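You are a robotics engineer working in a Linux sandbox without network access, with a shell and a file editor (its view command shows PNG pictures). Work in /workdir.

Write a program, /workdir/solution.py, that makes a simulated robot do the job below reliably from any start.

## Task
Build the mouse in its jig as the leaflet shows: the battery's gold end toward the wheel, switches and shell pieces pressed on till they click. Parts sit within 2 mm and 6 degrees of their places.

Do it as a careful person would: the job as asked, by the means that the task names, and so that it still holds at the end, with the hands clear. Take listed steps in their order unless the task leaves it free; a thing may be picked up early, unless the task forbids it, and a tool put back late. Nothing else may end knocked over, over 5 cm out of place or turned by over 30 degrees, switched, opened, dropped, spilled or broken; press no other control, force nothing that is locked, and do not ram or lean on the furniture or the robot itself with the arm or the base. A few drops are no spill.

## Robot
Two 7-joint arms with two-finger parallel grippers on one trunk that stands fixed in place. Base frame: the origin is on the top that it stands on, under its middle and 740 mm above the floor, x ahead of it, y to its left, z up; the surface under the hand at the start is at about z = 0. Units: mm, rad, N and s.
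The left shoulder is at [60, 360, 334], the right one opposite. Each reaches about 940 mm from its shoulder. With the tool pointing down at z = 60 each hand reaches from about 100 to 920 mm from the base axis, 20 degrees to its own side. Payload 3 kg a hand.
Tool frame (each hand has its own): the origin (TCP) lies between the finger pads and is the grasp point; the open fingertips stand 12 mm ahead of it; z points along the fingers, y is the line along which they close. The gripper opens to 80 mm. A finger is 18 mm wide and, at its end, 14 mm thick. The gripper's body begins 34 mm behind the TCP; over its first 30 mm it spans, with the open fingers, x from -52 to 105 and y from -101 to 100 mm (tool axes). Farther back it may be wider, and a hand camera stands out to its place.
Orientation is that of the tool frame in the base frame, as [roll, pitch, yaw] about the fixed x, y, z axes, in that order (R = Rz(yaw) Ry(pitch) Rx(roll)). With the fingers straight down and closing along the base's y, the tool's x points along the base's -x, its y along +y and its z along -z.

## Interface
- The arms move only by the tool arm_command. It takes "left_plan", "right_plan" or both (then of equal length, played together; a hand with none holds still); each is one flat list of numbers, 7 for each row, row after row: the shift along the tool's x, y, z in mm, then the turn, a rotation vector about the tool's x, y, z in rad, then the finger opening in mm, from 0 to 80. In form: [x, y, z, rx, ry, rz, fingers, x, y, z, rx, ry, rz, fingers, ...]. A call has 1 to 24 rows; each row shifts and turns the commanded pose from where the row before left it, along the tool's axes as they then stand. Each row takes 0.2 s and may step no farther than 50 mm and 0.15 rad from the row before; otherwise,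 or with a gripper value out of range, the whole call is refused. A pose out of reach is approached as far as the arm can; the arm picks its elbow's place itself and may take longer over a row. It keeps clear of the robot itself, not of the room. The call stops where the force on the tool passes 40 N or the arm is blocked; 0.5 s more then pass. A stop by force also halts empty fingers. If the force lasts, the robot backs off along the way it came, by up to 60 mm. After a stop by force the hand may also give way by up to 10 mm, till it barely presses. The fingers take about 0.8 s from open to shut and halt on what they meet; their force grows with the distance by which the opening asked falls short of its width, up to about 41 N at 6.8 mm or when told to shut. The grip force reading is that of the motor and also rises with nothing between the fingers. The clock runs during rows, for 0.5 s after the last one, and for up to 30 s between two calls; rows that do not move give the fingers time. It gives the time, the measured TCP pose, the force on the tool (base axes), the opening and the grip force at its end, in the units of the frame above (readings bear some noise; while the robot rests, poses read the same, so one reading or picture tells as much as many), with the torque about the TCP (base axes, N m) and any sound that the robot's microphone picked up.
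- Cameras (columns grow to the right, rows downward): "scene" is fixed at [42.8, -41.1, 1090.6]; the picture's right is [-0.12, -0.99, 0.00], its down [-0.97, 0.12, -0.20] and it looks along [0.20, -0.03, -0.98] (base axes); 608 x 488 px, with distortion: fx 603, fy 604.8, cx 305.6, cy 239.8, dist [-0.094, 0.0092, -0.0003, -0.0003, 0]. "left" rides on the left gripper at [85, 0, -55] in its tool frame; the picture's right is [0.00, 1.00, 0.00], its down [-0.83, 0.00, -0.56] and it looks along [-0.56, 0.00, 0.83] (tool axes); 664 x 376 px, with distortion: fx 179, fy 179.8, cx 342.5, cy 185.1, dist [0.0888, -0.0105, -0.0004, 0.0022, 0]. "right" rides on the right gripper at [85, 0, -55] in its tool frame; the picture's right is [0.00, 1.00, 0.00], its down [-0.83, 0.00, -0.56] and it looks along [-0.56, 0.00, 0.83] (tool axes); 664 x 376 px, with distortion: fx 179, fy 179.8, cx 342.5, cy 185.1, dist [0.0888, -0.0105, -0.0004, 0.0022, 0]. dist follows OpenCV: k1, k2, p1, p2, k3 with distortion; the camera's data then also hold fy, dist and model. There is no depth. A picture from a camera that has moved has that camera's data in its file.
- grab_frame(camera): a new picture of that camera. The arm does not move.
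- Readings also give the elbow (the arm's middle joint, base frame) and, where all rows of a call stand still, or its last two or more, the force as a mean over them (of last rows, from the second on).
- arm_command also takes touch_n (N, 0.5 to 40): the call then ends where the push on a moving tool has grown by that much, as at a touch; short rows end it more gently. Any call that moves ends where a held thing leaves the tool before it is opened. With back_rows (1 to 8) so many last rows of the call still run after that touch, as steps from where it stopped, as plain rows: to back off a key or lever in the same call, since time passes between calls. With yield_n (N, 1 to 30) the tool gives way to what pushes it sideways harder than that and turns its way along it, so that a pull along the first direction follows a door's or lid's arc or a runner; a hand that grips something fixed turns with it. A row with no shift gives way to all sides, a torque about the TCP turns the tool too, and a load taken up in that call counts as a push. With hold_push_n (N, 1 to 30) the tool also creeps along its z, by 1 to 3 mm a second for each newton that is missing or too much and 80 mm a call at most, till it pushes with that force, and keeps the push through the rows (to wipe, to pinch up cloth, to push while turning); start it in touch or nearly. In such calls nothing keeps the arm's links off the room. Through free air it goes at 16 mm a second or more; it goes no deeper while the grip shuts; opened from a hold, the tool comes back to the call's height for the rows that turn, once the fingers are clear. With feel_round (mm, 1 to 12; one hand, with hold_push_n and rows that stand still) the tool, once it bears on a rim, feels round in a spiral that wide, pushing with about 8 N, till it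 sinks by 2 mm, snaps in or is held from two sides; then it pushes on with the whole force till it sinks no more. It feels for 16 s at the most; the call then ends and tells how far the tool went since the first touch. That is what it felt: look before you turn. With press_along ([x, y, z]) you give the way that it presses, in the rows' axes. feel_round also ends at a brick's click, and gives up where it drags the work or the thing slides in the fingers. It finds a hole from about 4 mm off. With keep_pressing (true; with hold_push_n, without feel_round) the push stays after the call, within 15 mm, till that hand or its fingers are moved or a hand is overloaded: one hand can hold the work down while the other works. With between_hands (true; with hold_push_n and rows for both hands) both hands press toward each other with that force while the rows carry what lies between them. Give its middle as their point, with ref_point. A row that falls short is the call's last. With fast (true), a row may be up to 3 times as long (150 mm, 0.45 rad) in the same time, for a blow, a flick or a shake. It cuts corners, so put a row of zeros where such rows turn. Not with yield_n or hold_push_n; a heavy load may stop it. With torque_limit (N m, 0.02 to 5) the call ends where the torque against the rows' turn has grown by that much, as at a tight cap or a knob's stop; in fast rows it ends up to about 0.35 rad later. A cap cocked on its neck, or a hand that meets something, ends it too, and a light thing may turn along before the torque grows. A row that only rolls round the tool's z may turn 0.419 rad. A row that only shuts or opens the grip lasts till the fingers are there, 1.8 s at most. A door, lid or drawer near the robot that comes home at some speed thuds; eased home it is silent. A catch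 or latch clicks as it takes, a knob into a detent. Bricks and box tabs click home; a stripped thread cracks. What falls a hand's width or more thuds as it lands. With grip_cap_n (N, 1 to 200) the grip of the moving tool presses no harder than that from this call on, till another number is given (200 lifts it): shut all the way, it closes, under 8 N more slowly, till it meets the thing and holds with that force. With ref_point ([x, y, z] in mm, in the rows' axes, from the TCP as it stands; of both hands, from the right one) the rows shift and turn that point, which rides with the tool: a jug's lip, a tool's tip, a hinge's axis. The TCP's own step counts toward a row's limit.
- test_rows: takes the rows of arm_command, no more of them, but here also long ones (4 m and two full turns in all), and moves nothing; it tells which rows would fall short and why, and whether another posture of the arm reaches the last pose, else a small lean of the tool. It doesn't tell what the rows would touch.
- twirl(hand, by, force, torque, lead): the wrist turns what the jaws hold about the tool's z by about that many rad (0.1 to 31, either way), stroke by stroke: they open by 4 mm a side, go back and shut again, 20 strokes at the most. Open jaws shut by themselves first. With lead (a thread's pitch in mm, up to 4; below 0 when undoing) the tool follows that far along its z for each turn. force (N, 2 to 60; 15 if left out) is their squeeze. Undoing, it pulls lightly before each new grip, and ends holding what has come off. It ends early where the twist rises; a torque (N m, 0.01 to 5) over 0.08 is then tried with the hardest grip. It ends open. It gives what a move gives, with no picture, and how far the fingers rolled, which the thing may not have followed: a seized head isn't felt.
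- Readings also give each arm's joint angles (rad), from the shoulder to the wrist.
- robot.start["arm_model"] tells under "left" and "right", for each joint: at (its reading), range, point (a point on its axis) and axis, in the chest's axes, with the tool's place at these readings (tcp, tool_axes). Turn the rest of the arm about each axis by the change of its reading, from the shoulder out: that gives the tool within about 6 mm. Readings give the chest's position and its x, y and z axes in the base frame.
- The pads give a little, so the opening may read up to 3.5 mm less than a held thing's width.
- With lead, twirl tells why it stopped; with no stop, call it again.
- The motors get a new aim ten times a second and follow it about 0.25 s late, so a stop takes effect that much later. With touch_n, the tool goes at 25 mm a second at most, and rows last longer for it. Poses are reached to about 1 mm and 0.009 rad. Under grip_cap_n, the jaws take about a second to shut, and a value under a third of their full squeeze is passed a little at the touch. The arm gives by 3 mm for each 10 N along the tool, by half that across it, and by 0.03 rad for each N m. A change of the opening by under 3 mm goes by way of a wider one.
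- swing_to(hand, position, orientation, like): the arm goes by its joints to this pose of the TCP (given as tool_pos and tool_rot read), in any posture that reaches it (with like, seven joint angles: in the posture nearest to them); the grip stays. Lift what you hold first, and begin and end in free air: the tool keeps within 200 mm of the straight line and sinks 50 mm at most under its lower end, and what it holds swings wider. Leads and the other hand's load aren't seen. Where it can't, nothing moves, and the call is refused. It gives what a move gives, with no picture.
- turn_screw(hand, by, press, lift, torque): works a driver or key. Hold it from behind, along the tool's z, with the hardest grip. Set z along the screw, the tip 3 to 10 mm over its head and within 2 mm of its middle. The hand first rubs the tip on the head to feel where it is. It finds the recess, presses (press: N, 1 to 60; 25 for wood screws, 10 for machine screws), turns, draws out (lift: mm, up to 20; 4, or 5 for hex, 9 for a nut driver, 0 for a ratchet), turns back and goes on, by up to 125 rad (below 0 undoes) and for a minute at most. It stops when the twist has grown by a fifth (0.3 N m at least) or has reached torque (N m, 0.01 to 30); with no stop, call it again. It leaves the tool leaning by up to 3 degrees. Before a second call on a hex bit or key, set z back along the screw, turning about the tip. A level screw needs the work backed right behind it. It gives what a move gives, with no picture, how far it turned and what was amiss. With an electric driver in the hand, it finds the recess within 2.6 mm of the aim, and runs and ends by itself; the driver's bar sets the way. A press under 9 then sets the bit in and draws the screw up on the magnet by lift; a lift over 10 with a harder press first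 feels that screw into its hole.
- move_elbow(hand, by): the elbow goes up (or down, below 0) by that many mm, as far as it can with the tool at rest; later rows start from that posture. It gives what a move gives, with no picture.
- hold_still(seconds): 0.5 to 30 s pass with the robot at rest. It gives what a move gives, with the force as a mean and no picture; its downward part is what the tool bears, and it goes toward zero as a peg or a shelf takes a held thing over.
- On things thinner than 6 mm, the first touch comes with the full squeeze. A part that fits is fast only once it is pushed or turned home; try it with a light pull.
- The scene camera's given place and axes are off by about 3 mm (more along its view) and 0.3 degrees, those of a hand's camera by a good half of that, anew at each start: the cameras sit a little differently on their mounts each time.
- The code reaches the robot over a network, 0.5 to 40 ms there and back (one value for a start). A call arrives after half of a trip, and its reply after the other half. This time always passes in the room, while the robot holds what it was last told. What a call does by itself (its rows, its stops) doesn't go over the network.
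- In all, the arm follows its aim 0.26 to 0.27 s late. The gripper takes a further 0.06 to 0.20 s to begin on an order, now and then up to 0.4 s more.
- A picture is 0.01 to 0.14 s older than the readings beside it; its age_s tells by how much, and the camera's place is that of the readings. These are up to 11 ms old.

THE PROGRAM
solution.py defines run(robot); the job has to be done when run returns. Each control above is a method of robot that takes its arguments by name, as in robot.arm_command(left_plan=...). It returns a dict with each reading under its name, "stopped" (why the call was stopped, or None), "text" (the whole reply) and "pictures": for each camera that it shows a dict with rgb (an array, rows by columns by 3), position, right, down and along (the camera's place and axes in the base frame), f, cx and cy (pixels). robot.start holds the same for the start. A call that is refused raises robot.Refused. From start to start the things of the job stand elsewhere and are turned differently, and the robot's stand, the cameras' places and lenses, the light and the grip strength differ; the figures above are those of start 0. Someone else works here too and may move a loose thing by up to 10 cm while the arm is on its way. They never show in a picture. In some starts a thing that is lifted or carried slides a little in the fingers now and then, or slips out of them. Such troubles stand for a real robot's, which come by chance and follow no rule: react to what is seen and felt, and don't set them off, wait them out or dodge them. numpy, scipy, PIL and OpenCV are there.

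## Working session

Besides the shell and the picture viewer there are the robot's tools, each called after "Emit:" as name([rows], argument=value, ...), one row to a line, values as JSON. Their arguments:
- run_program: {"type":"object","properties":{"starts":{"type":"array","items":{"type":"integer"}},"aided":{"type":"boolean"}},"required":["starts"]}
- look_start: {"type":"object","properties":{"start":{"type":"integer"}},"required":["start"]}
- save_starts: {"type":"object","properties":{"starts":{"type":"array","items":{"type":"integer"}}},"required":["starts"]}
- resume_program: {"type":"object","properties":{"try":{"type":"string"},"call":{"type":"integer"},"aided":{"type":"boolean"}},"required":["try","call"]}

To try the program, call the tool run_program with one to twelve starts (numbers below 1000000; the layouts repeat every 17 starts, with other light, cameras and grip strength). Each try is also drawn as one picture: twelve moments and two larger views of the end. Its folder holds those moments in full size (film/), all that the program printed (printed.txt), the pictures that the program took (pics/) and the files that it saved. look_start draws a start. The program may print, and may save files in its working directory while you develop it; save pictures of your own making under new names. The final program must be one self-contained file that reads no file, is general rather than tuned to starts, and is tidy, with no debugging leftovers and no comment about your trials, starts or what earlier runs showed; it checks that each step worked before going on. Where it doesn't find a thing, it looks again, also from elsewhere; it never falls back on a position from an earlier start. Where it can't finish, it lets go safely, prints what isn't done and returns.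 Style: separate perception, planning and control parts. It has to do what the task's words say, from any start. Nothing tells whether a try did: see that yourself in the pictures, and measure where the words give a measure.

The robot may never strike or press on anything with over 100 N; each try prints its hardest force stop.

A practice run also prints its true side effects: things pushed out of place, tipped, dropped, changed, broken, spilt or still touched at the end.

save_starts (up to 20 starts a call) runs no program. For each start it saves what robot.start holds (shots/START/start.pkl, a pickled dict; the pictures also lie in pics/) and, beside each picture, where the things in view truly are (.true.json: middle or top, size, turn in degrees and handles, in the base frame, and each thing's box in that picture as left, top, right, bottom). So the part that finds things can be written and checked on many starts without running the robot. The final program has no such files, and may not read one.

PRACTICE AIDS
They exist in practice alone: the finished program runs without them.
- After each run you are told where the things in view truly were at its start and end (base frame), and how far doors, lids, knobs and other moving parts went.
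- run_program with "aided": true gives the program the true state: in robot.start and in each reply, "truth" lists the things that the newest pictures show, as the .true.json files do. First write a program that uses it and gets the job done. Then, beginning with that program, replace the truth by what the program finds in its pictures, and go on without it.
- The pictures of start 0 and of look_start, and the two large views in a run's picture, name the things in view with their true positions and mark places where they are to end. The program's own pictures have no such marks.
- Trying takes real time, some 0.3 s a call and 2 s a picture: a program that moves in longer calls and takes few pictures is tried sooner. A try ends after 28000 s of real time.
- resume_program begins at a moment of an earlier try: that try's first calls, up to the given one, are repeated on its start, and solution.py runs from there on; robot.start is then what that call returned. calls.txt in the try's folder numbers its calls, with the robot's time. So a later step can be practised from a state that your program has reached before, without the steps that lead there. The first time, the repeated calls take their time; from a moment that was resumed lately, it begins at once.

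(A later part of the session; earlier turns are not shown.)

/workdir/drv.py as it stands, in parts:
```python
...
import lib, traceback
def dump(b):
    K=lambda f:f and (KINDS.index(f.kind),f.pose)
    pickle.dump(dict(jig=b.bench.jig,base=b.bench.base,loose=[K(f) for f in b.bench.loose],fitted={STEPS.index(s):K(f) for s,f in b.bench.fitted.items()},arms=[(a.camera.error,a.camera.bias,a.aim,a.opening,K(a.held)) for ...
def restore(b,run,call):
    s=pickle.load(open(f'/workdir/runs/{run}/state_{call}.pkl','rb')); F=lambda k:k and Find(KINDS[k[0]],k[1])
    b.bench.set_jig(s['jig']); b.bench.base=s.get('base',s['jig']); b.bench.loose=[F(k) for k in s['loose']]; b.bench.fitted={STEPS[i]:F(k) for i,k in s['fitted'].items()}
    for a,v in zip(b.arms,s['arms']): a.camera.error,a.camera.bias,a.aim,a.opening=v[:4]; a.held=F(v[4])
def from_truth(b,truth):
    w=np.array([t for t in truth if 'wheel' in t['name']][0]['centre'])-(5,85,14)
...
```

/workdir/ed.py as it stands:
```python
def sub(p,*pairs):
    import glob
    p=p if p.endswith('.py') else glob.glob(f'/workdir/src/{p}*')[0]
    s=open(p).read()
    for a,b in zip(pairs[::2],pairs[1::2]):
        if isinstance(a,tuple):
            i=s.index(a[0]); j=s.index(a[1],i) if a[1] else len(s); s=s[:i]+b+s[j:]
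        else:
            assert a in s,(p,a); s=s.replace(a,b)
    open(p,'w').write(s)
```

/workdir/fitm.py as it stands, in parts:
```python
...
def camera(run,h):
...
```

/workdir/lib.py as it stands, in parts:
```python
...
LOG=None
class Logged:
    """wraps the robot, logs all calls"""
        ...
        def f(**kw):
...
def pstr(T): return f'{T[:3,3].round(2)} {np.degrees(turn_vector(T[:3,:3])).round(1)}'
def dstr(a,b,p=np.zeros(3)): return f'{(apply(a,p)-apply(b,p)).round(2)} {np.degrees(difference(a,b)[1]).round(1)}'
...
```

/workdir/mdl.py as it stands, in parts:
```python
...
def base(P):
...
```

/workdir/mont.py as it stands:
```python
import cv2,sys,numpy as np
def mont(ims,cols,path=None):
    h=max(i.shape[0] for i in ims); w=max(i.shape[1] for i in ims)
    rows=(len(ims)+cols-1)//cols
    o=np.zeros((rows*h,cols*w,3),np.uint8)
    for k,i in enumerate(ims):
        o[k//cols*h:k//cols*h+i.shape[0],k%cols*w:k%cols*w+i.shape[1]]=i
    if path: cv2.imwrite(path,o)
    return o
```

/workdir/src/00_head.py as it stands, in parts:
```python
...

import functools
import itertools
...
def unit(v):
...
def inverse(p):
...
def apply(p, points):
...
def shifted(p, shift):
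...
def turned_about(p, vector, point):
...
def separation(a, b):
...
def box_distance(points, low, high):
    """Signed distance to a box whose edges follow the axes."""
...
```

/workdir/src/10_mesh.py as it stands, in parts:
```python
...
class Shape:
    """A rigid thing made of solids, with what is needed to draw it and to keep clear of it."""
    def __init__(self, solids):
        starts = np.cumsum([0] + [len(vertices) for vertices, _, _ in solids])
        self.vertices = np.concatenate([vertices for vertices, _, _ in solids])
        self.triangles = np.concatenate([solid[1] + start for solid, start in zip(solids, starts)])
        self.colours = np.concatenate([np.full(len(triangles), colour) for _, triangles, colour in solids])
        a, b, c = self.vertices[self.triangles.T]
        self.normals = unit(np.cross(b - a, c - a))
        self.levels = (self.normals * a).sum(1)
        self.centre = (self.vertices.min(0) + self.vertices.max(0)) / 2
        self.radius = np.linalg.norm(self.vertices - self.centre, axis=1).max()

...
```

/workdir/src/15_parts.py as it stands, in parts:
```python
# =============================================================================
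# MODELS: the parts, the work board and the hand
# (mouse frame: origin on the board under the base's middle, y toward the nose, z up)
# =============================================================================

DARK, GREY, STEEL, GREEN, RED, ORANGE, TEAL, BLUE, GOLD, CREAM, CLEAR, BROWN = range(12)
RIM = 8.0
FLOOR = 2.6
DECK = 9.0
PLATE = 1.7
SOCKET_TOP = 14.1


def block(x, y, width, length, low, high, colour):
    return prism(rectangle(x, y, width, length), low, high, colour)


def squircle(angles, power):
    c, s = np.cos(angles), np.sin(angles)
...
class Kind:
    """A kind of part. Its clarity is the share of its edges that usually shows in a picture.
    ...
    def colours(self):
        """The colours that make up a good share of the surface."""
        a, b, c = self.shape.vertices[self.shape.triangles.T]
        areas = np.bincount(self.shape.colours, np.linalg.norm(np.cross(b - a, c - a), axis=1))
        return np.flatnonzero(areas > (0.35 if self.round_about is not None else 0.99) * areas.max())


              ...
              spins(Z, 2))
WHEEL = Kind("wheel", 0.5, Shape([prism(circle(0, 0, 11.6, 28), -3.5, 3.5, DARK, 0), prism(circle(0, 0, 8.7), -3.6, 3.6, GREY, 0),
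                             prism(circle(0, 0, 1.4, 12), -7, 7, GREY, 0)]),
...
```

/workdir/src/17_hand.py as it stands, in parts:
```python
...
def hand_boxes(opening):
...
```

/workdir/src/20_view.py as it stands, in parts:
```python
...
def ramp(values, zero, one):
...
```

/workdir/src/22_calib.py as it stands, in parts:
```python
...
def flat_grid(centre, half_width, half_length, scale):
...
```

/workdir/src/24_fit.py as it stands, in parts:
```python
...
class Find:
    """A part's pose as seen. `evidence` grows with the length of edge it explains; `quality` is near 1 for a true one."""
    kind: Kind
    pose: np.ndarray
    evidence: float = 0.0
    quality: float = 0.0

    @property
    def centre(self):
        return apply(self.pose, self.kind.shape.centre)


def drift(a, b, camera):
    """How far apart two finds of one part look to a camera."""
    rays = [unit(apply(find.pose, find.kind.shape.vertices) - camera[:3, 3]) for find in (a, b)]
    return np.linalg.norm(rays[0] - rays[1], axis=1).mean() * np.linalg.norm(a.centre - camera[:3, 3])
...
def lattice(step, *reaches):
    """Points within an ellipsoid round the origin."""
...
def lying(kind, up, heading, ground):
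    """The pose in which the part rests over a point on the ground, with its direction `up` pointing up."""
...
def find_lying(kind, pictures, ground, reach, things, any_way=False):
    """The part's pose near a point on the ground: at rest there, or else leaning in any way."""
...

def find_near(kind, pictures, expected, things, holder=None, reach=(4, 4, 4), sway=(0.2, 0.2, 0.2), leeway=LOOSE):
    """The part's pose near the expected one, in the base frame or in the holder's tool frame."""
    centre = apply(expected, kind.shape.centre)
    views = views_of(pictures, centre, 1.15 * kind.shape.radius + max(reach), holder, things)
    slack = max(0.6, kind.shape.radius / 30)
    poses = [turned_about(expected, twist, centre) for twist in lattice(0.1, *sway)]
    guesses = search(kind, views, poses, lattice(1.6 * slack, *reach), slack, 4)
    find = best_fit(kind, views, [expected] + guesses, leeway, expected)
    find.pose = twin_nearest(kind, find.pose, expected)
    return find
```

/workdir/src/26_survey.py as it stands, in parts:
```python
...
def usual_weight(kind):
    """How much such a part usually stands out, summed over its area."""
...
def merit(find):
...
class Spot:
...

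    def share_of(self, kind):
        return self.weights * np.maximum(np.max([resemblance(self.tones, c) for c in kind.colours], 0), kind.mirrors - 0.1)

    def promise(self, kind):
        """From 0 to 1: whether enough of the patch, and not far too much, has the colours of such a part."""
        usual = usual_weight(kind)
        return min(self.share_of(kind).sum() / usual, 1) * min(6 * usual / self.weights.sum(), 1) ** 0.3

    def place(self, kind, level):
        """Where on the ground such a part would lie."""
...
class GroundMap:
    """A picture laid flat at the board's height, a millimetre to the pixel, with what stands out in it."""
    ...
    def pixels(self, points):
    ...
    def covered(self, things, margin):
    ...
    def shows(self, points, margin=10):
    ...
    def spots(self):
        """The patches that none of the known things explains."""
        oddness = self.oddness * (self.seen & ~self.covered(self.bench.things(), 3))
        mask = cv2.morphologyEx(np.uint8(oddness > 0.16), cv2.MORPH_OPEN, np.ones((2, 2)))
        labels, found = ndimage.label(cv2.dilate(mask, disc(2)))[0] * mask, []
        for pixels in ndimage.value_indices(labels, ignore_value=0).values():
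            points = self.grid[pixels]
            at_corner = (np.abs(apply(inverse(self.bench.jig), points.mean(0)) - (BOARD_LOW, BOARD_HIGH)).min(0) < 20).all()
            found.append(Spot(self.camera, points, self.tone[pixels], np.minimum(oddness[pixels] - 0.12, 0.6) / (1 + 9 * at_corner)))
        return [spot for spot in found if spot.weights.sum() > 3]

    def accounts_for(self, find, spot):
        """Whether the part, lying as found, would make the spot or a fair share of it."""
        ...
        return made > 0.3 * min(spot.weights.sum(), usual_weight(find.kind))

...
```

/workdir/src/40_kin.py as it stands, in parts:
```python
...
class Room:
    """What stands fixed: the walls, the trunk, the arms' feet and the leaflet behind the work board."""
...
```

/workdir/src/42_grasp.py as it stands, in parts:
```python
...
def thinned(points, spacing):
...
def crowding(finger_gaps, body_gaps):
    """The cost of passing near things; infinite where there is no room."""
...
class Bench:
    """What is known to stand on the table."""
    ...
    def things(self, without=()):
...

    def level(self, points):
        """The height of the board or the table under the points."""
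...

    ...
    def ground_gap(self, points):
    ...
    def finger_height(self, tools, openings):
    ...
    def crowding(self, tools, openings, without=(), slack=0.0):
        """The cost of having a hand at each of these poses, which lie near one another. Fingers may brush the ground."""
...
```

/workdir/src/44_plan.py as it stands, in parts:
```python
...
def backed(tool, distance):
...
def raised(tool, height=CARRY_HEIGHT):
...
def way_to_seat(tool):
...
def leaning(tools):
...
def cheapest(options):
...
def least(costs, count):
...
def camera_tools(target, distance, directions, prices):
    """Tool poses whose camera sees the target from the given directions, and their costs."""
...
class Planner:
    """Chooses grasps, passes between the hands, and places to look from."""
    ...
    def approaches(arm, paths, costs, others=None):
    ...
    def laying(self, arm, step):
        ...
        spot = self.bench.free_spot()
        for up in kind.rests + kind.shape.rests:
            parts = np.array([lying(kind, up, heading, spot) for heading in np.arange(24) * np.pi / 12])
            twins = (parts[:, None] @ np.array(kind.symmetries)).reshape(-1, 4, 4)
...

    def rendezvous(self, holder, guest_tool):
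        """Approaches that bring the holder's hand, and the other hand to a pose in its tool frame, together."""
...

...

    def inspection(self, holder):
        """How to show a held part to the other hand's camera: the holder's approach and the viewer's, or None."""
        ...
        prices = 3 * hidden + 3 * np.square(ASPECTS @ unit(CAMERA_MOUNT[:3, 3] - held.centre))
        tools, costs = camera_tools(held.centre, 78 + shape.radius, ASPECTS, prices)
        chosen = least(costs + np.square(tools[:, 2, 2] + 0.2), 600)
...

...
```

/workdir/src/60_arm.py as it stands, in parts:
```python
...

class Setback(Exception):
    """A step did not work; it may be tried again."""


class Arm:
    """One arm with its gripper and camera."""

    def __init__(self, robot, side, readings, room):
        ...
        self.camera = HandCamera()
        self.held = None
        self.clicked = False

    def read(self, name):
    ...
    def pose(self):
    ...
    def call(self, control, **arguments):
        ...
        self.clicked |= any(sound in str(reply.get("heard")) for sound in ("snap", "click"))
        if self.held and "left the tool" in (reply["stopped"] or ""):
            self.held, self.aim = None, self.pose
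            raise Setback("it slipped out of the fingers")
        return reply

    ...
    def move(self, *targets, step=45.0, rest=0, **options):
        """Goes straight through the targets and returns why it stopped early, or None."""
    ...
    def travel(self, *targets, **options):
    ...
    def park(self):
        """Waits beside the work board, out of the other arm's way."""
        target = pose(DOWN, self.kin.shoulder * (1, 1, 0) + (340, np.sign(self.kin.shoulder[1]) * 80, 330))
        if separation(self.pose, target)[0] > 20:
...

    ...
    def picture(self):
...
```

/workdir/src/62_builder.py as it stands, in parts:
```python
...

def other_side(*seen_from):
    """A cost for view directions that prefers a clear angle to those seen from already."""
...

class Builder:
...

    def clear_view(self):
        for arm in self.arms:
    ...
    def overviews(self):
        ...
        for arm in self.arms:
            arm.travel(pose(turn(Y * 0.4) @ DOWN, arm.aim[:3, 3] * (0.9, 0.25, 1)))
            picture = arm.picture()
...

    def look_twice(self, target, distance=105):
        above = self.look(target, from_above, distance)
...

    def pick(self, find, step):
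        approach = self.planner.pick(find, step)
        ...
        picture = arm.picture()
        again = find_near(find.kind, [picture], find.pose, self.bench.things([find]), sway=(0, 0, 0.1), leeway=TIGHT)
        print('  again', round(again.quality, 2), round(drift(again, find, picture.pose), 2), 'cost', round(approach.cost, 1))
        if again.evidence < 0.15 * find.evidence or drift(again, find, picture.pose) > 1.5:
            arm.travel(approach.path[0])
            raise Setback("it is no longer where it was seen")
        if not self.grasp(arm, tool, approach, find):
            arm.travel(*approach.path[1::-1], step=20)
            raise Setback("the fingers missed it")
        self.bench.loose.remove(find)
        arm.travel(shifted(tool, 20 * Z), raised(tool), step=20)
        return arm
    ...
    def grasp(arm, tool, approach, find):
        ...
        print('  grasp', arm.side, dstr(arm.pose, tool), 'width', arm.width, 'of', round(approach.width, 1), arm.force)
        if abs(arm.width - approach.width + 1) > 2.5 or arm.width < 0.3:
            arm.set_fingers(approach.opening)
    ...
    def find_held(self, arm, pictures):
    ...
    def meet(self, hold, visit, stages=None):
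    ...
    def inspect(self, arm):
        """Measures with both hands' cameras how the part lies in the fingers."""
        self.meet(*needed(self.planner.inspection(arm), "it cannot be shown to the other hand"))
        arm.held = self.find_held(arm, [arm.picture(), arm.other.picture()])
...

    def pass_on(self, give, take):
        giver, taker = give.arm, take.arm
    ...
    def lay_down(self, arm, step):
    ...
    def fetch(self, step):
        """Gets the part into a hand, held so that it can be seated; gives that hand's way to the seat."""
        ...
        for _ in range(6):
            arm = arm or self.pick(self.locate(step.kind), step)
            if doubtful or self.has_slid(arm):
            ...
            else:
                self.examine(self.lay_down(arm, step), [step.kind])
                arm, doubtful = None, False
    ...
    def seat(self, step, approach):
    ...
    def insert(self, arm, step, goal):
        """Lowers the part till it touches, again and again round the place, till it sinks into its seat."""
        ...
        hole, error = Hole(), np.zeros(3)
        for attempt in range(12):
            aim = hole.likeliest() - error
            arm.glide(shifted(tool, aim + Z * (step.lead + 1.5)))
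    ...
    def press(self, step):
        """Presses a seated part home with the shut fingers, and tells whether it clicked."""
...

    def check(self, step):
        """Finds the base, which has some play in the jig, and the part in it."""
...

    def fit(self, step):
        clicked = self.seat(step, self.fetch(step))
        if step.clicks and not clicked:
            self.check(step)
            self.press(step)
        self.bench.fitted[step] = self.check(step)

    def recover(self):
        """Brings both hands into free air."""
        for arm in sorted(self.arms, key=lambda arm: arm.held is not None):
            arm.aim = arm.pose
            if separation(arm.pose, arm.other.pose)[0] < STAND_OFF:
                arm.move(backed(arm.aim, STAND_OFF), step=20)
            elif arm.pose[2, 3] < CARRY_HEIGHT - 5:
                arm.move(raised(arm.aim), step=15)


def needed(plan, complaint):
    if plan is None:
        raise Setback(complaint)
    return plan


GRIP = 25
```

```bash
cd /workdir && cat > e.py <<'EOF'
from ed import sub
sub('15','Kind("wheel", 0.5','Kind("wheel", 0.3')
sub('26',('    def accounts_for',None),'''    def spot_at(self, place):
        """The strongest spot close to a place, or None."""
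        middle = self.grid[self.pixels(place)]
        near = [spot for spot in self.spots() if spot.distance(middle) < 25]
        return max(near, key=lambda spot: spot.weight, default=None)

    def accounts_for(self, find, spot):
        """Whether the part, lying as found, would make the spot or a fair share of it."""
        made = spot.weights @ self.covered([(find.kind.shape, find.pose)], 2)[self.pixels(spot.points)]
        return made > 0.3 * min(spot.weight, usual_weight(find.kind))

    def identify(self, spot, pictures, kinds, any_way=False):
        """The part that best explains a spot in pictures from several sides, or None."""
        finds = []
        for kind in (kind for kind in kinds if spot.promise(kind) > (0.1 if any_way else 0.04)):
            reach = 8 + 0.5 * kind.shape.radius
            around = spot.place(kind, self.frame[2, 3]) + lattice(reach, reach, reach, 0)
            for level in np.unique(self.bench.level(around).round(1))[:1 if any_way else 2]:
                finds.append(find_lying(kind, pictures, spot.place(kind, level), reach, self.bench.scenery(), any_way))
        finds = [find for find in finds if find.quality > 0.4 and self.accounts_for(find, spot)]
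        return max((find for find in finds if find.quality > 0.7 or merit(find) > 10), key=merit, default=None)


class Hunt:
    """The state of one search over the table: what has been seen and which places have been examined."""

    def __init__(self, bench, start, half_width):
        self.bench, self.start = bench, start
        points = apply(bench.jig, flat_grid((0, -50, 0), half_width, 280, 0.05).reshape(-1, 3))
        points[:, 2] = bench.level(points)
        self.unseen = points[(points[:, 0] > -10) & (bench.room.distance(points + 5 * Z) > 5)]
        self.maps, self.examined = [], []

    def add(self, ground, target):
        self.maps.append(ground)
        self.unseen = self.unseen[~ground.shows(self.unseen)]
        self.give_up(target)

    def give_up(self, target):
        self.unseen = self.unseen[np.linalg.norm(self.unseen - target, axis=1) > 50]

    def next_target(self):
        """Where a picture would show most of what is unseen, preferably near the start; None when all is seen."""
        if len(self.unseen) < 5:
            return None
        gain = cKDTree(self.unseen).query_ball_point(self.unseen, 110, return_length=True)
        return self.unseen[(gain / (80 + np.linalg.norm(self.unseen - self.start, axis=1))).argmax()]

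    def best_lead(self, kinds):
        """How promising (0 to 2) the best spot not yet examined is for these kinds, and its place."""
        leads = [(min(spot.weight / 60, 1) + max(map(spot.promise, kinds)), spot) for ground in self.maps for spot in ground.spots()
                 if all(spot.distance(ground.grid[ground.pixels(place)]) > 10 for place in self.examined)]
        if not leads:
            return 0, None
        value, spot = max(leads, key=lambda lead: lead[0] + 1e-5 * lead[1].weight)
        kind = max(KINDS, key=lambda kind: spot.promise(kind) * kind.shape.radius)
        return value, spot.place(kind, self.bench.level(spot.points.mean(0))) + 0.4 * kind.shape.radius * Z
''','spot.weights.sum() > 3]','spot.weight > 7]',
'''    def share_of(self, kind):''','''    @property
    def weight(self):
        return self.weights.sum()

    def distance(self, point):
        return min(np.linalg.norm(self.points - point, axis=1).min(), np.linalg.norm(self.points.mean(0) - point))

    def share_of(self, kind):''','6 * usual / self.weights.sum()','6 * usual / self.weight')
sub('42','''    def level(self, points):''','''    def scenery(self, without=()):
        return self.things(without) + [(BOARD_RIM, self.jig)]

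    def mouse(self):
        """The base with the parts in it, as one rigid thing."""
        members = [(BASE.shape, self.base)] + [(find.kind.shape, find.pose) for find in self.fitted.values()]
        solids = [(apply(inverse(self.base) @ at, shape.vertices), shape.triangles, shape.colours) for shape, at in members]
        return Kind("mouse", BASE.clarity, Shape(solids), [])

    def move_base(self, base):
        for find in self.fitted.values():
            find.pose = base @ inverse(self.base) @ find.pose
        self.base = base

    def unfitted(self):
        return [step for step in STEPS if step not in self.fitted]

    def missing(self):
        """The kinds of which fewer have been found than are still needed."""
        return [kind for kind in KINDS
                if sum(step.kind is kind for step in self.unfitted()) > sum(find.kind is kind for find in self.loose)]

    def hiding(self, targets, directions, without=()):
        """For each direction, the share of the targets that known things hide from there."""
        rays = targets[:, None, None] + directions[:, None] * np.arange(4, 70, 2)[:, None]
        skins = cKDTree(np.concatenate([apply(at, shape.skin) for shape, at in self.things(without)]))
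        return ((skins.query(rays, distance_upper_bound=1.3)[0] < 1.3) | (self.ground_gap(rays) < 0)).any(2).mean(0)

    def level(self, points):''')
sub('44',('    def inspection(self, holder):','        tools, costs = camera_tools(held'),'''    def inspection(self, holder, cameras):
        """How to show a held part to the other hand from a side that the given cameras (tool frame) do not see it from.

        Gives the holder's approach and the viewer's, or None.
        """
        held, shape = holder.held, holder.held.kind.shape
        rays = apply(held.pose, thinned(shape.skin, shape.radius / 3))[:, None, None] + ASPECTS[:, None] * np.geomspace(2, 100, 14)[:, None]
        hidden = np.any([box_distance(rays, *box) < 0 for box in hand_boxes(holder.width + 1)], axis=(0, 3)).mean(0)
        breadth = np.abs(ASPECTS @ held.pose[:3, :3] @ shape.normals.T) @ shape.areas
        repeated = sum(ramp(np.abs(ASPECTS @ unit(camera - held.centre)), 0.4, 1) for camera in cameras)
        prices = 3 * hidden + 3 * repeated - 2 * breadth / breadth.max()
''',('        for up in kind.rests + kind.shape.rests:\n            parts','    def rendezvous'),'''        for up in kind.rests + kind.shape.rests + [-arm.held.pose[2, :3]]:
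            parts = np.array([lying(kind, up, heading, spot) for heading in np.arange(24) * np.pi / 12])
            twins = (parts[:, None] @ np.array(kind.symmetries)).reshape(-1, 4, 4)
            tools = pose(None, Z) @ twins @ inverse(arm.held.pose)
            drops = np.maximum(-self.bench.finger_height(tools, arm.width + RELEASE), 0)
            tools[:, 2, 3] += drops
            costs = self.bench.crowding(tools, arm.width + RELEASE, slack=0.7) + 0.5 * leaning(tools) + drops
            chosen = least(costs, 30)
            lay = cheapest(self.approaches(arm, [way_to_seat(tool) for tool in tools[chosen]], costs[chosen]))
            if lay:
                pick = self.pick(Find(kind, shifted(lay.path[-1], -Z) @ arm.held.pose), step)
                lay.cost += (pick.cost if pick else 3 * DEAD_END) + self.random.uniform(0, 1)
                found.append(lay)
        return cheapest(found)

''')
sub('10','''        self.normals = unit(np.cross(b - a, c - a))
''','''        self.areas = np.linalg.norm(np.cross(b - a, c - a), axis=1) / 2
        self.normals = unit(np.cross(b - a, c - a))
''')
sub('15',('        a, b, c = self.shape.vertices[self','        return np.flatnonzero(areas'),'''        areas = np.bincount(self.shape.colours, self.shape.areas)
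''')
sub('60',('        if self.held and "left the tool"','        return reply'),'''        for arm in (self, self.other):
            if arm.held and arm.width < EMPTY:
                arm.held, arm.lost_at, self.aim = None, arm.pose[:3, 3], self.pose
                raise Setback("it slipped out of the fingers")
''','''        self.held = None
        self.clicked = False
''','''        self.held = self.lost_at = None
        self.clicked = False
''','class Setback','''GRIP = 25.0
EMPTY = 0.3


class Setback''','''

class Arm:''','''

def needed(plan, complaint):
    if plan is None:
        raise Setback(complaint)
    return plan


class Arm:''','(340, np.sign(self.kin.shoulder[1]) * 80, 330)','(320, np.sign(self.kin.shoulder[1]) * 110, 470)')
s=open('src/62_builder.py').read()
i=s.index('    def pick(self'); j=s.index('    def check(self')
mid=s[i:j]
k=s.index('    def clear_view'); l=s.index('    def look_twice')
look=s[k:l]
open('src/61_scout.py','w').write('''# =============================================================================
# CONTROL: looking for things
# =============================================================================

CLOSE = 105.0
FAR = 180.0
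'''+s[:s.index('def other_side')]+'''class Scout:
    """Carries the hands' cameras about and keeps the bench up to date."""

    def __init__(self, robot, arms, bench, planner):
        self.robot, self.arms, self.bench, self.planner = robot, arms, bench, planner
        self.last_seen = None

'''+look.replace('''(0.9, 0.25, 1)''','''(0.95, 0.25, 0.75)''')+'''    def look_aside(self, target, pictures, marks=None, without=()):
        """A close picture at a clear angle to the others, from where the marks are not hidden."""
        marks = np.r_[target[:2], self.bench.level(target) + 2][None] if marks is None else marks

        def cost(directions):
            angles = np.arccos(np.clip(directions @ unit([p.pose[:3, 3] - target for p in pictures]).T, -1, 1))
            return 3 * np.square(angles - 1).sum(1) + 1.5 * self.bench.hiding(marks, directions, without)

        return self.look(target, cost, CLOSE)

    def look_twice(self, find, target):
        above, shape = self.look(target, from_above, CLOSE), find.kind.shape
        return [above, self.look_aside(target, [above], apply(find.pose, thinned(shape.skin, shape.radius / 1.5)), [find])]

    def examine(self, place):
        """Looks closely at a place and notes the parts that lie there."""
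        pictures = [self.look(place, from_above, CLOSE)]
        ground, kinds = GroundMap(pictures[0], self.bench), dict.fromkeys(step.kind for step in self.bench.unfitted())
        for spot in itertools.islice(iter(lambda: ground.spot_at(place), None), 3):
            find = None
            for count, any_way in ((2, False), (3, False), (3, True))[:3 if spot.weight > 35 else 1]:
                if len(pictures) < count:
                    pictures.append(self.look_aside(place, pictures))
                find = ground.identify(spot, pictures, kinds, any_way) if not any_way else max(find, ground.identify(spot, pictures, kinds, any_way), key=merit)
                if find and find.quality > 0.72:
                    break
            print('  examined', LOG.n, place.round(), round(spot.weight), len(pictures), any_way, find and (find.kind.name, find.centre.round(1), round(float(find.quality), 2)))
            if find is None:
                break
            find.sure = np.linalg.norm(find.centre - place) < 20
            self.bench.loose.append(find)
        return ground

    def search(self, wanted, start, half_width=390):
        """Looks over the table, from the start outward, as long as `wanted` names kinds."""
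        hunt = Hunt(self.bench, start, half_width)
        while wanted() and len(hunt.examined) < 30:
            (promise, place), target = hunt.best_lead(wanted()), hunt.next_target()
            if place is None and target is None:
                return
            try:
                if promise > 1.2 or target is None:
                    hunt.examined.append(place)
                    hunt.add(self.examine(place), place)
                else:
                    hunt.give_up(target)
                    hunt.add(GroundMap(self.look(target, from_above, FAR), self.bench), target)
            except Setback as reason:
                print('  !! search', reason)
                continue

    def survey(self):
        """Finds all the parts. The wheel comes in a stand, where it is looked at when its turn comes."""
        self.bench.loose = [Find(WHEEL, self.bench.jig @ WHEEL_STAND)]
        self.last_seen = self.bench.jig[:3, 3]
        self.search(self.bench.missing, self.last_seen)

    def review(self, find):
        """Measures a loose part anew, and forgets it if it is no longer there."""
        fresh = find_near(find.kind, self.look_twice(find, find.centre), find.pose, self.bench.scenery([find]))
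        print('  review', LOG.n, dstr(fresh.pose, find.pose, find.kind.shape.centre), round(fresh.quality, 2))
        self.forget(find)
        if fresh.quality > 0.6:
            fresh.sure = True
            self.bench.loose.append(fresh)

    def forget(self, find):
        self.bench.loose.remove(find)
        self.last_seen = find.centre

    def locate(self, kind):
        """A loose part of this kind, seen from close by."""
        def known():
            return [find for find in self.bench.loose if find.kind is kind]

        for half_width in (390, 560, None):
            while known() and not known()[-1].sure:
                self.review(known()[-1])
            if known():
                return known()[-1]
            self.search(lambda: [] if known() else [kind], self.last_seen, needed(half_width, "it was not found"))

    def check(self, step):
        """Finds the mouse, which has some play in the jig, and the newest part in it."""
        part = Find(step.kind, self.bench.goal(step))
        pictures = self.look_twice(part, (part.centre + self.bench.base[:3, 3]) / 2)
        others = [(HOLDERS, self.bench.jig), (step.kind.shape, part.pose)]
        mouse = find_near(self.bench.mouse(), pictures, self.bench.base, others, reach=(3, 3, 0), sway=(0, 0, 0.031),
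                          leeway=(1, 1, 0.01, 1e-4, 1e-4, 0.03), fine=True)
        self.bench.move_base(mouse.pose)
        find = find_near(step.kind, pictures, self.bench.goal(step), self.bench.things())
        print('  base', LOG.n, pstr(inverse(self.bench.jig) @ mouse.pose), round(mouse.quality, 2), 'placed', dstr(inverse(mouse.pose) @ find.pose, inverse(mouse.pose) @ self.bench.goal(step), step.kind.shape.centre), round(find.quality, 2))
        return find
''')
open('src/62_builder.py','w').write('''# =============================================================================
# CONTROL: building the mouse
# =============================================================================

class Builder:
    """Fits the parts one after the other, and makes sure of each."""

    def __init__(self, robot):
        readings = dict(robot.start)
        chest = np.array(readings["chest position"])
        room = Room([readings["arm_model"][side]["point"][0] + chest for side in ("left", "right")])
        self.arms = left, right = [Arm(robot, side, readings, room) for side in ("left", "right")]
        left.other, right.other = right, left
        self.bench = Bench(room)
        self.planner = Planner(self.bench, self.arms)
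        self.scout = Scout(robot, self.arms, self.bench, self.planner)

'''+mid+'''    def fit(self, step):
        """Puts a part in its place, presses it home if need be, and makes sure that it sits there."""
        print(LOG.n, step.kind.name, dump(self), clock())
        clicked = self.seat(step, self.fetch(step))
        for pressed in range(3):
            find = self.scout.check(step)
            goal = Find(step.kind, self.bench.goal(step))
            offset, angle = np.linalg.norm(find.centre - goal.centre), separation(find.pose, goal.pose)[1]
            if find.quality > 0.3 and (clicked and offset < 3 if step.clicks else offset < 1.7 and angle < 0.09):
                self.bench.fitted[step] = goal if step.clicks else find
                return
            if find.quality < 0.3 or offset > 6 or pressed == 2:
                break
            clicked |= self.press(step)
        self.scout.last_seen = goal.centre
        if find.quality > 0.5:
            self.bench.loose.append(find)
        raise Setback("it does not sit in its place")

    def recover(self):
        """Brings both hands into free air."""
        for arm in sorted(self.arms, key=lambda arm: arm.held is not None):
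            arm.aim = arm.pose
            if arm.lost_at is not None:
                self.scout.last_seen, arm.lost_at = arm.lost_at, None
            if separation(arm.pose, arm.other.pose)[0] < STAND_OFF:
                arm.move(backed(arm.aim, STAND_OFF), step=20)
            elif arm.pose[2, 3] < CARRY_HEIGHT - 5:
                arm.move(raised(arm.aim), step=15)

    def persist(self, job, tries):
        """Tries a job till it works; the last setback is passed on."""
        for _ in range(tries - 1):
            try:
                return job()
            except Setback as reason:
                print('!!', LOG.n, reason)
                with contextlib.suppress(Setback):
                    self.recover()
        return job()

    def build(self):
        self.persist(self.scout.find_board, 3)
        self.scout.survey()
        for step in STEPS:
            self.persist(functools.partial(self.fit, step), 8)

    def finish(self):
        """Lays down what is still held and takes the hands away."""
        self.recover()
        for arm in self.arms:
            if arm.held:
                self.lay_down(arm, self.bench.unfitted()[0])
        for arm in self.arms:
            arm.park()


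def run(robot):
    builder = Builder(robot)
    try:
        builder.build()
        print("The mouse is built.")
    except Setback as reason:
        names = [step.kind.name for step in builder.bench.unfitted()]
        print(f"Stopped at the {names[0]}: {reason}. Not fitted: {', '.join(names)}.")
    try:
        builder.persist(builder.finish, 3)
    except Setback as reason:
        print(f"The hands could not be taken away: {reason}.")
''')
sub('00','import functools','import contextlib\nimport functools')
sub('24','''    quality: float = 0.0
''','''    quality: float = 0.0
    sure: bool = False
''','sway=(0.2, 0.2, 0.2), leeway=LOOSE):','sway=(0.2, 0.2, 0.2), leeway=LOOSE,\n              fine=False):',
'''    slack = max(0.6, kind.shape.radius / 30)
    poses = [turned_about(expected, twist, centre) for twist in lattice(0.1, *sway)]''','''    slack, twist_step = (0.7, 0.015) if fine else (max(0.6, kind.shape.radius / 30), 0.1)
    poses = [turned_about(expected, twist, centre) for twist in lattice(twist_step, *sway)]''')
sub('62','self.bench.things([find]), sway','self.bench.scenery([find]), sway','''            arm.travel(approach.path[0])
            raise Setback("it is no''','''            find.sure = False
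            arm.travel(approach.path[0])
            raise Setback("it is no''','''            arm.travel(*approach.path[1::-1], step=20)
''','''            find.sure = False
            arm.travel(*approach.path[1::-1], step=20)
''','self.bench.loose.remove(find)\n        arm.travel','self.scout.forget(find)\n        arm.travel','arm.width < 0.3','arm.width < EMPTY',
('        self.meet(*needed(self.planner.inspection(arm)','    def pass_on'),'''        pictures = [arm.picture()]
        for _ in range(2):
            cameras = [apply(inverse(picture.hands[arm.side][1]), picture.pose[:3, 3]) for picture in pictures]
            self.meet(*needed(self.planner.inspection(arm, cameras), "it cannot be shown to the other hand"))
            pictures.append(arm.other.picture())
            arm.other.travel(backed(arm.other.aim, STAND_OFF))
        arm.held = self.find_held(arm, pictures)

''','self.locate(step.kind)','self.scout.locate(step.kind)','self.examine(self.lay_down(arm, step), [step.kind])','self.scout.examine(self.lay_down(arm, step))','range(12):\n            aim','range(18):\n            aim')
sub('drv.py',('def dump(b):','def restore'),'','F=lambda k:k and Find(KINDS[k[0]],k[1])','F=lambda k:k and Find(KINDS[k[0]],*k[1:])',"a.held=F(v[4])","a.held=F(v[4])\n    b.scout.last_seen=b.bench.jig[:3,3]")
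open('lib.py','a').write('''
def dump(b):
    K=lambda f:f and (KINDS.index(f.kind),f.pose,f.evidence,f.quality,f.sure)
    pickle.dump(dict(jig=b.bench.jig,base=b.bench.base,loose=[K(f) for f in b.bench.loose],fitted={STEPS.index(s):K(f) for s,f in b.bench.fitted.items()},arms=[(a.camera.error,a.camera.bias,a.aim,a.opening,K(a.held)) for a in b.arms]),open(f'state_{LOG.n}.pkl','wb')); return ''
def clock(): return f'[{time.time()-LOG.t0:.0f}s cpu {time.process_time():.0f}s]'
''')
EOF
cp -r src src_old1; python e.py; cat > dev_a.py <<'EOF'
import sys; sys.path.insert(0,'/workdir')
from drv import *
def run(robot):
    out=sys.stdout; sys.stdout=open('out.txt','w',1)
    try: lib.run(Logged(robot))
    except Exception: traceback.print_exc(file=sys.stdout)
    print(lib.LOG.n,clock()); sys.stdout=out
    L=open('out.txt').readlines(); print(''.join([l[:110].rstrip()+'\n' for l in L if l.startswith('!!')][-12:]+L[-2:]))
EOF
cp dev_a.py solution.py; python -c "import drv"; sed -n 20,85p src/61_scout.py
```

```text
    def __init__(self, robot, arms, bench, planner):
        self.robot, self.arms, self.bench, self.planner = robot, arms, bench, planner
        self.last_seen = None

    def clear_view(self):
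        for arm in self.arms:
            high = raised(pose(DOWN, arm.pose[:3, 3]), 340)
            arm.move(high, shifted(high, X * min(450 - high[0, 3], 0)))
        for arm in sorted(self.arms, key=lambda arm: -arm.pose[1, 3] * np.sign(arm.kin.shoulder[1])):
            arm.park()

    def overviews(self):
        """Pictures of the whole table: from the scene camera, then from each hand held high."""
        data = self.robot.grab_frame(camera="scene")["pictures"]["scene"]
        yield Picture(data, stated_pose(data))
        for arm in self.arms:
            arm.travel(pose(turn(Y * 0.4) @ DOWN, arm.aim[:3, 3] * (0.95, 0.25, 0.75)))
            picture = arm.picture()
            arm.park()
            yield picture

    def find_board(self):
        """Finds the jig, and by its pins the true places of the hands' cameras."""
        self.clear_view()
        self.bench.set_jig(needed(next((jig for jig in map(find_jig, self.overviews()) if jig is not None), None),
                                  "the jig was not found"))
        self.bench.set_jig(needed(find_jig(self.look(self.bench.jig[:3, 3], from_above, 200)), "the jig was not found"))
        for arm in self.arms:
            arm.other.park()
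            if self.calibrate(arm) < 15:
                raise Setback("the jig's pins were not found")

    def calibrate(self, arm):
        shots, side = [], np.sign(arm.kin.shoulder[1])
        for heading, lean, places in CALIBRATION_VIEWS:
            rotation = turn(Z * side * heading) @ turn(Y * lean) @ DOWN
            tools = np.array([raised(pose(rotation, self.bench.jig[:3, 3] - rotation @ place), 85) for place in places])
            for tool in tools[self.planner.hand_clearance(tools) > 10]:
                approach = cheapest(self.planner.approaches(arm, [[tool]], [0], arm.other.balls))
                if approach:
                    arm.follow(approach)
                    shots.append(arm.shot())
        jig, sightings = arm.camera.calibrate(shots, self.bench.jig)
        self.bench.set_jig(jig)
        print('  calibrated', arm.side, sightings, pstr(jig), pstr(arm.camera.error))
        return sightings

    def look(self, target, merit, distance):
        for attempt in range(4):
            approach = self.planner.viewpoint(target, distance, merit)
            try:
                if approach:
                    approach.arm.other.park()
                    approach.arm.follow(approach)
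                    return approach.arm.picture()
            except Setback as e:
                print('  !!', e, approach.postures)
                continue
        raise Setback("no camera can be brought there")

    def look_aside(self, target, pictures, marks=None, without=()):
        """A close picture at a clear angle to the others, from where the marks are not hidden."""
        marks = np.r_[target[:2], self.bench.level(target) + 2][None] if marks is None else marks

        def cost(directions):
            angles = np.arccos(np.clip(directions @ unit([p.pose[:3, 3] - target for p in pictures]).T, -1, 1))
```

Emit:
run_program(starts=[37,38,39,40], aided=true)

```text
start 37: the program ran to its end; ended at 1222 s after 677 calls; force stops 9, the hardest at 40 N; side effects: none; picture: runs/029_start37/film.png
truly, at the start (base frame, mm): sensor lens middle [462.0, 46.0, 20.0], turned 119.0 degrees; mouse circuit board middle [320.0, -258.0, 21.0], turned -138.0 degrees; steel weight middle [339.0, -372.0, 19.0], turned -83.0 degrees; steel weight middle [417.0, -91.0, 19.0], turned -157.0 degrees; scroll wheel middle [305.0, 0.0, 26.0], turned -90.0 degrees; mouse battery middle [455.0, -37.0, 19.0], turned 172.0 degrees; red microswitch middle [449.0, -216.0, 17.0], turned 116.0 degrees; red microswitch middle [460.0, 95.0, 17.0], turned 63.0 degrees; nose strip middle [385.0, -79.0, 16.0], turned -163.0 degrees; orange speed key middle [236.0, -343.0, 16.0], turned -124.0 degrees; left mouse button middle [159.0, 59.0, 8.0], turned -126.0 degrees; right mouse button middle [148.0, -225.0, 8.0], turned 146.0 degrees; teal palm cover middle [438.0, 145.0, 28.0], turned 92.0 degrees; mouse leaflet middle [626.0, -91.0, 133.0], turned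 -89.0 degrees; brown work board middle [350.0, -85.0, 15.0], turned -90.0 degrees; grey mouse base middle [300.0, -85.0, 19.0], turned -90.0 degrees
truly, at the end (base frame, mm): sensor lens middle [311.0, -85.0, 22.0], turned 90.0 degrees; mouse circuit board middle [325.0, -86.0, 30.0], turned -91.0 degrees; steel weight middle [339.0, -372.0, 19.0], turned -83.0 degrees; steel weight middle [417.0, -91.0, 19.0], turned -157.0 degrees; scroll wheel middle [333.0, -86.0, 37.0], turned -91.0 degrees; mouse battery middle [455.0, -37.0, 19.0], turned 172.0 degrees; red microswitch middle [337.0, -73.0, 27.0], turned 90.0 degrees; red microswitch middle [337.0, -98.0, 27.0], turned 88.0 degrees; nose strip middle [385.0, -79.0, 16.0], turned -163.0 degrees; orange speed key middle [236.0, -343.0, 16.0], turned -124.0 degrees; left mouse button middle [159.0, 59.0, 8.0], turned -126.0 degrees; right mouse button middle [148.0, -225.0, 8.0], turned 146.0 degrees; teal palm cover middle [438.0, 145.0, 28.0], turned 92.0 degrees; headphone leaflet middle [609.0, 802.0, 93.0], turned -90.0 degrees; speaker leaflet middle [609.0, 802.0, -217.0], turned -90.0 degrees
!! 249 the left arm stopped on its way: stopped in row 1 (left hand): the force on the tool passed its limit a
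!! 631 no camera can be brought there
!! 636 no camera can be brought there
!! 641 no camera can be brought there
!! 645 no camera can be brought there
!! 650 no camera can be brought there
!! 655 no camera can be brought there
!! 662 the left arm stopped in a swing: stopped (left hand): the force on the tool passed its limit at 40 N (t
!! 663 the left arm stopped in a swing: stopped (left hand): the force on the tool passed its limit at 40 N (t
The hands could not be taken away: the left arm stopped in a swing: stopped (left hand): the force on the tool passed its limit at 40 N (the readings are from after the stop); the commanded pose is now the measured one.
664 [1733s cpu 502s]

start 38: the program ran to its end; ended at 308 s after 161 calls; force stops 0; side effects: none; picture: runs/029_start38/film.png
truly, at the start (base frame, mm): sensor lens middle [232.0, 169.0, 20.0], turned 102.0 degrees; mouse circuit board middle [136.0, 118.0, 21.0], turned 49.0 degrees; steel weight middle [406.0, 7.0, 19.0], turned -107.0 degrees; scroll wheel middle [255.0, 0.0, 26.0], turned -90.0 degrees; mouse battery middle [348.0, -244.0, 19.0], turned -155.0 degrees; red microswitch middle [393.0, -88.0, 17.0], turned 71.0 degrees; nose strip middle [97.0, -111.0, 4.0], turned 28.0 degrees; orange speed key middle [437.0, -79.0, 16.0], turned -179.0 degrees; left mouse button middle [370.0, 121.0, 20.0], turned -16.0 degrees; right mouse button middle [132.0, -4.0, 11.0], turned 11.0 degrees; teal palm cover middle [378.0, -165.0, 28.0], turned -60.0 degrees; mouse leaflet middle [581.0, -117.0, 133.0], turned -89.0 degrees; brown work board middle [300.0, -85.0, 15.0], turned -90.0 degrees
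truly, at the end (base frame, mm): sensor lens middle [261.0, -85.0, 22.0], turned 90.0 degrees; mouse circuit board middle [136.0, 118.0, 21.0], turned 49.0 degrees; steel weight middle [406.0, 7.0, 19.0], turned -107.0 degrees; scroll wheel middle [255.0, 0.0, 26.0], turned -90.0 degrees; mouse battery middle [348.0, -244.0, 19.0], turned -155.0 degrees; red microswitch middle [232.0, 200.0, 17.0], turned 131.0 degrees; red microswitch middle [393.0, -88.0, 17.0], turned 71.0 degrees; nose strip middle [97.0, -111.0, 4.0], turned 28.0 degrees; orange speed key middle [437.0, -79.0, 16.0], turned -179.0 degrees; left mouse button middle [370.0, 121.0, 20.0], turned -16.0 degrees; right mouse button middle [132.0, -4.0, 11.0], turned 11.0 degrees; teal palm cover middle [378.0, -165.0, 28.0], turned -60.0 degrees
!! 157 there is no room to grasp it
!! 158 there is no room to grasp it
!! 158 there is no room to grasp it
!! 158 there is no room to grasp it
!! 158 there is no room to grasp it
!! 158 there is no room to grasp it
!! 158 there is no room to grasp it
Stopped at the circuit board: there is no room to grasp it. Not fitted: circuit board, switch, switch, wheel, battery, weight, weight, speed key, nose strip, left button, right button, palm cover.
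159 [399s cpu 101s]

start 39: the program ran to its end; ended at 426 s after 310 calls; force stops 0; side effects: none; picture: runs/029_start39/film.png
truly, at the start (base frame, mm): sensor lens middle [215.0, 77.0, 20.0], turned -73.0 degrees; mouse circuit board middle [467.0, -107.0, 21.0], turned -29.0 degrees; steel weight middle [237.0, 15.0, 19.0], turned 24.0 degrees; steel weight middle [248.0, 70.0, 19.0], turned 147.0 degrees; scroll wheel middle [305.0, 50.0, 26.0], turned -90.0 degrees; mouse battery middle [402.0, -214.0, 19.0], turned 10.0 degrees; red microswitch middle [145.0, -33.0, 5.0], turned -179.0 degrees; red microswitch middle [321.0, 251.0, 17.0], turned -165.0 degrees; nose strip middle [453.0, -23.0, 16.0], turned 94.0 degrees; orange speed key middle [447.0, 43.0, 16.0], turned 63.0 degrees; left mouse button middle [352.0, 166.0, 28.0], turned -28.0 degrees; right mouse button middle [139.0, -170.0, 8.0], turned -11.0 degrees; teal palm cover middle [386.0, 264.0, 28.0], turned 34.0 degrees; mouse leaflet middle [624.0, -32.0, 133.0], turned -89.0 degrees; brown work board middle [350.0, -35.0, 15.0], turned -90.0 degrees; grey mouse base middle [300.0, -35.0, 19.0], turned -90.0 degrees
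truly, at the end (base frame, mm): sensor lens middle [311.0, -35.0, 22.0], turned -90.0 degrees; mouse circuit board middle [325.0, -35.0, 30.0], turned -90.0 degrees; steel weight middle [237.0, 15.0, 19.0], turned 24.0 degrees; steel weight middle [248.0, 70.0, 19.0], turned 147.0 degrees; scroll wheel middle [305.0, 50.0, 26.0], turned -90.0 degrees; mouse battery middle [402.0, -214.0, 19.0], turned 10.0 degrees; red microswitch middle [337.0, -23.0, 27.0], turned -90.0 degrees; red microswitch middle [336.0, -48.0, 27.0], turned -90.0 degrees; nose strip middle [453.0, -23.0, 16.0], turned 94.0 degrees; orange speed key middle [447.0, 43.0, 16.0], turned 63.0 degrees; left mouse button middle [352.0, 166.0, 28.0], turned -28.0 degrees; right mouse button middle [139.0, -170.0, 8.0], turned -11.0 degrees; teal palm cover middle [386.0, 264.0, 28.0], turned 34.0 degrees
!! 242 it is no longer where it was seen
!! 251 it is no longer where it was seen
!! 260 it is no longer where it was seen
!! 270 it is no longer where it was seen
!! 279 it is no longer where it was seen
!! 289 it is no longer where it was seen
!! 298 it is no longer where it was seen
Stopped at the wheel: it is no longer where it was seen. Not fitted: wheel, battery, weight, weight, speed key, nose strip, left button, right button, palm cover.
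309 [510s cpu 72s]

start 40: the program ran to its end; ended at 5789 s after 3330 calls; force stops 363, the hardest at 74 N; side effects: pressed on kit rack with the arm or base; picture: runs/029_start40/film.png
truly, at the start (base frame, mm): sensor lens middle [180.0, -44.0, 8.0], turned 83.0 degrees; mouse circuit board middle [193.0, -96.0, 21.0], turned -60.0 degrees; steel weight middle [239.0, -282.0, 19.0], turned -117.0 degrees; steel weight middle [463.0, -159.0, 19.0], turned -78.0 degrees; scroll wheel middle [305.0, 50.0, 26.0], turned -90.0 degrees; mouse battery middle [462.0, -205.0, 19.0], turned -7.0 degrees; red microswitch middle [326.0, 138.0, 17.0], turned -80.0 degrees; red microswitch middle [414.0, 170.0, 17.0], turned 96.0 degrees; nose strip middle [182.0, -279.0, 4.0], turned 176.0 degrees; orange speed key middle [146.0, -169.0, 2.0], turned -163.0 degrees; left mouse button middle [380.0, -184.0, 20.0], turned 93.0 degrees; right mouse button middle [209.0, -258.0, 20.0], turned 77.0 degrees; teal palm cover middle [233.0, 260.0, 28.0], turned -162.0 degrees; mouse leaflet middle [625.0, -35.0, 133.0], turned -90.0 degrees; brown work board middle [350.0, -35.0, 15.0], turned -90.0 degrees; grey mouse base middle [300.0, -35.0, 19.0], turned -90.0 degrees
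truly, at the end (base frame, mm): sensor lens middle [311.0, -36.0, 22.0], turned 90.0 degrees; mouse circuit board middle [325.0, -36.0, 30.0], turned -90.0 degrees; steel weight middle [276.0, -18.0, 22.0], turned 39.0 degrees; steel weight middle [275.0, -52.0, 22.0], turned -13.0 degrees; scroll wheel middle [333.0, -36.0, 37.0], turned -90.0 degrees; mouse battery middle [275.0, -36.0, 22.0], turned -90.0 degrees; red microswitch middle [336.0, -23.0, 27.0], turned -91.0 degrees; red microswitch middle [336.0, -48.0, 27.0], turned 90.0 degrees; nose strip middle [182.0, -279.0, 4.0], turned 176.0 degrees; orange speed key middle [315.0, -36.0, 30.0], turned -95.0 degrees; left mouse button middle [380.0, -184.0, 20.0], turned 93.0 degrees; right mouse button middle [209.0, -258.0, 20.0], turned 77.0 degrees; teal palm cover middle [233.0, 260.0, 28.0], turned -162.0 degrees; headphone leaflet middle [608.0, 852.0, 93.0], turned -90.0 degrees
!! 317 the left arm stopped on its way: out of reach
!! 318 the left arm stopped on its way: out of reach
!! 319 the left arm stopped on its way: out of reach
!! 420 it does not sit in its place
!! 820 it was not found
!! 1205 it was not found
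!! 1604 it was not found
!! 2110 it was not found
!! 2404 it was not found
!! 2804 it was not found
!! 3279 the left arm stopped in a swing: stopped (left hand): the force on the tool passed its limit at 40 N (
!! 3280 the left arm stopped in a swing: stopped (left hand): the force on the tool passed its limit at 40 N (
The hands could not be taken away: the left arm stopped in a swing: stopped (left hand): the force on the tool passed its limit at 44 N (the readings are from after the stop); the commanded pose is now the measured one.
3281 [6551s cpu 1475s]
```

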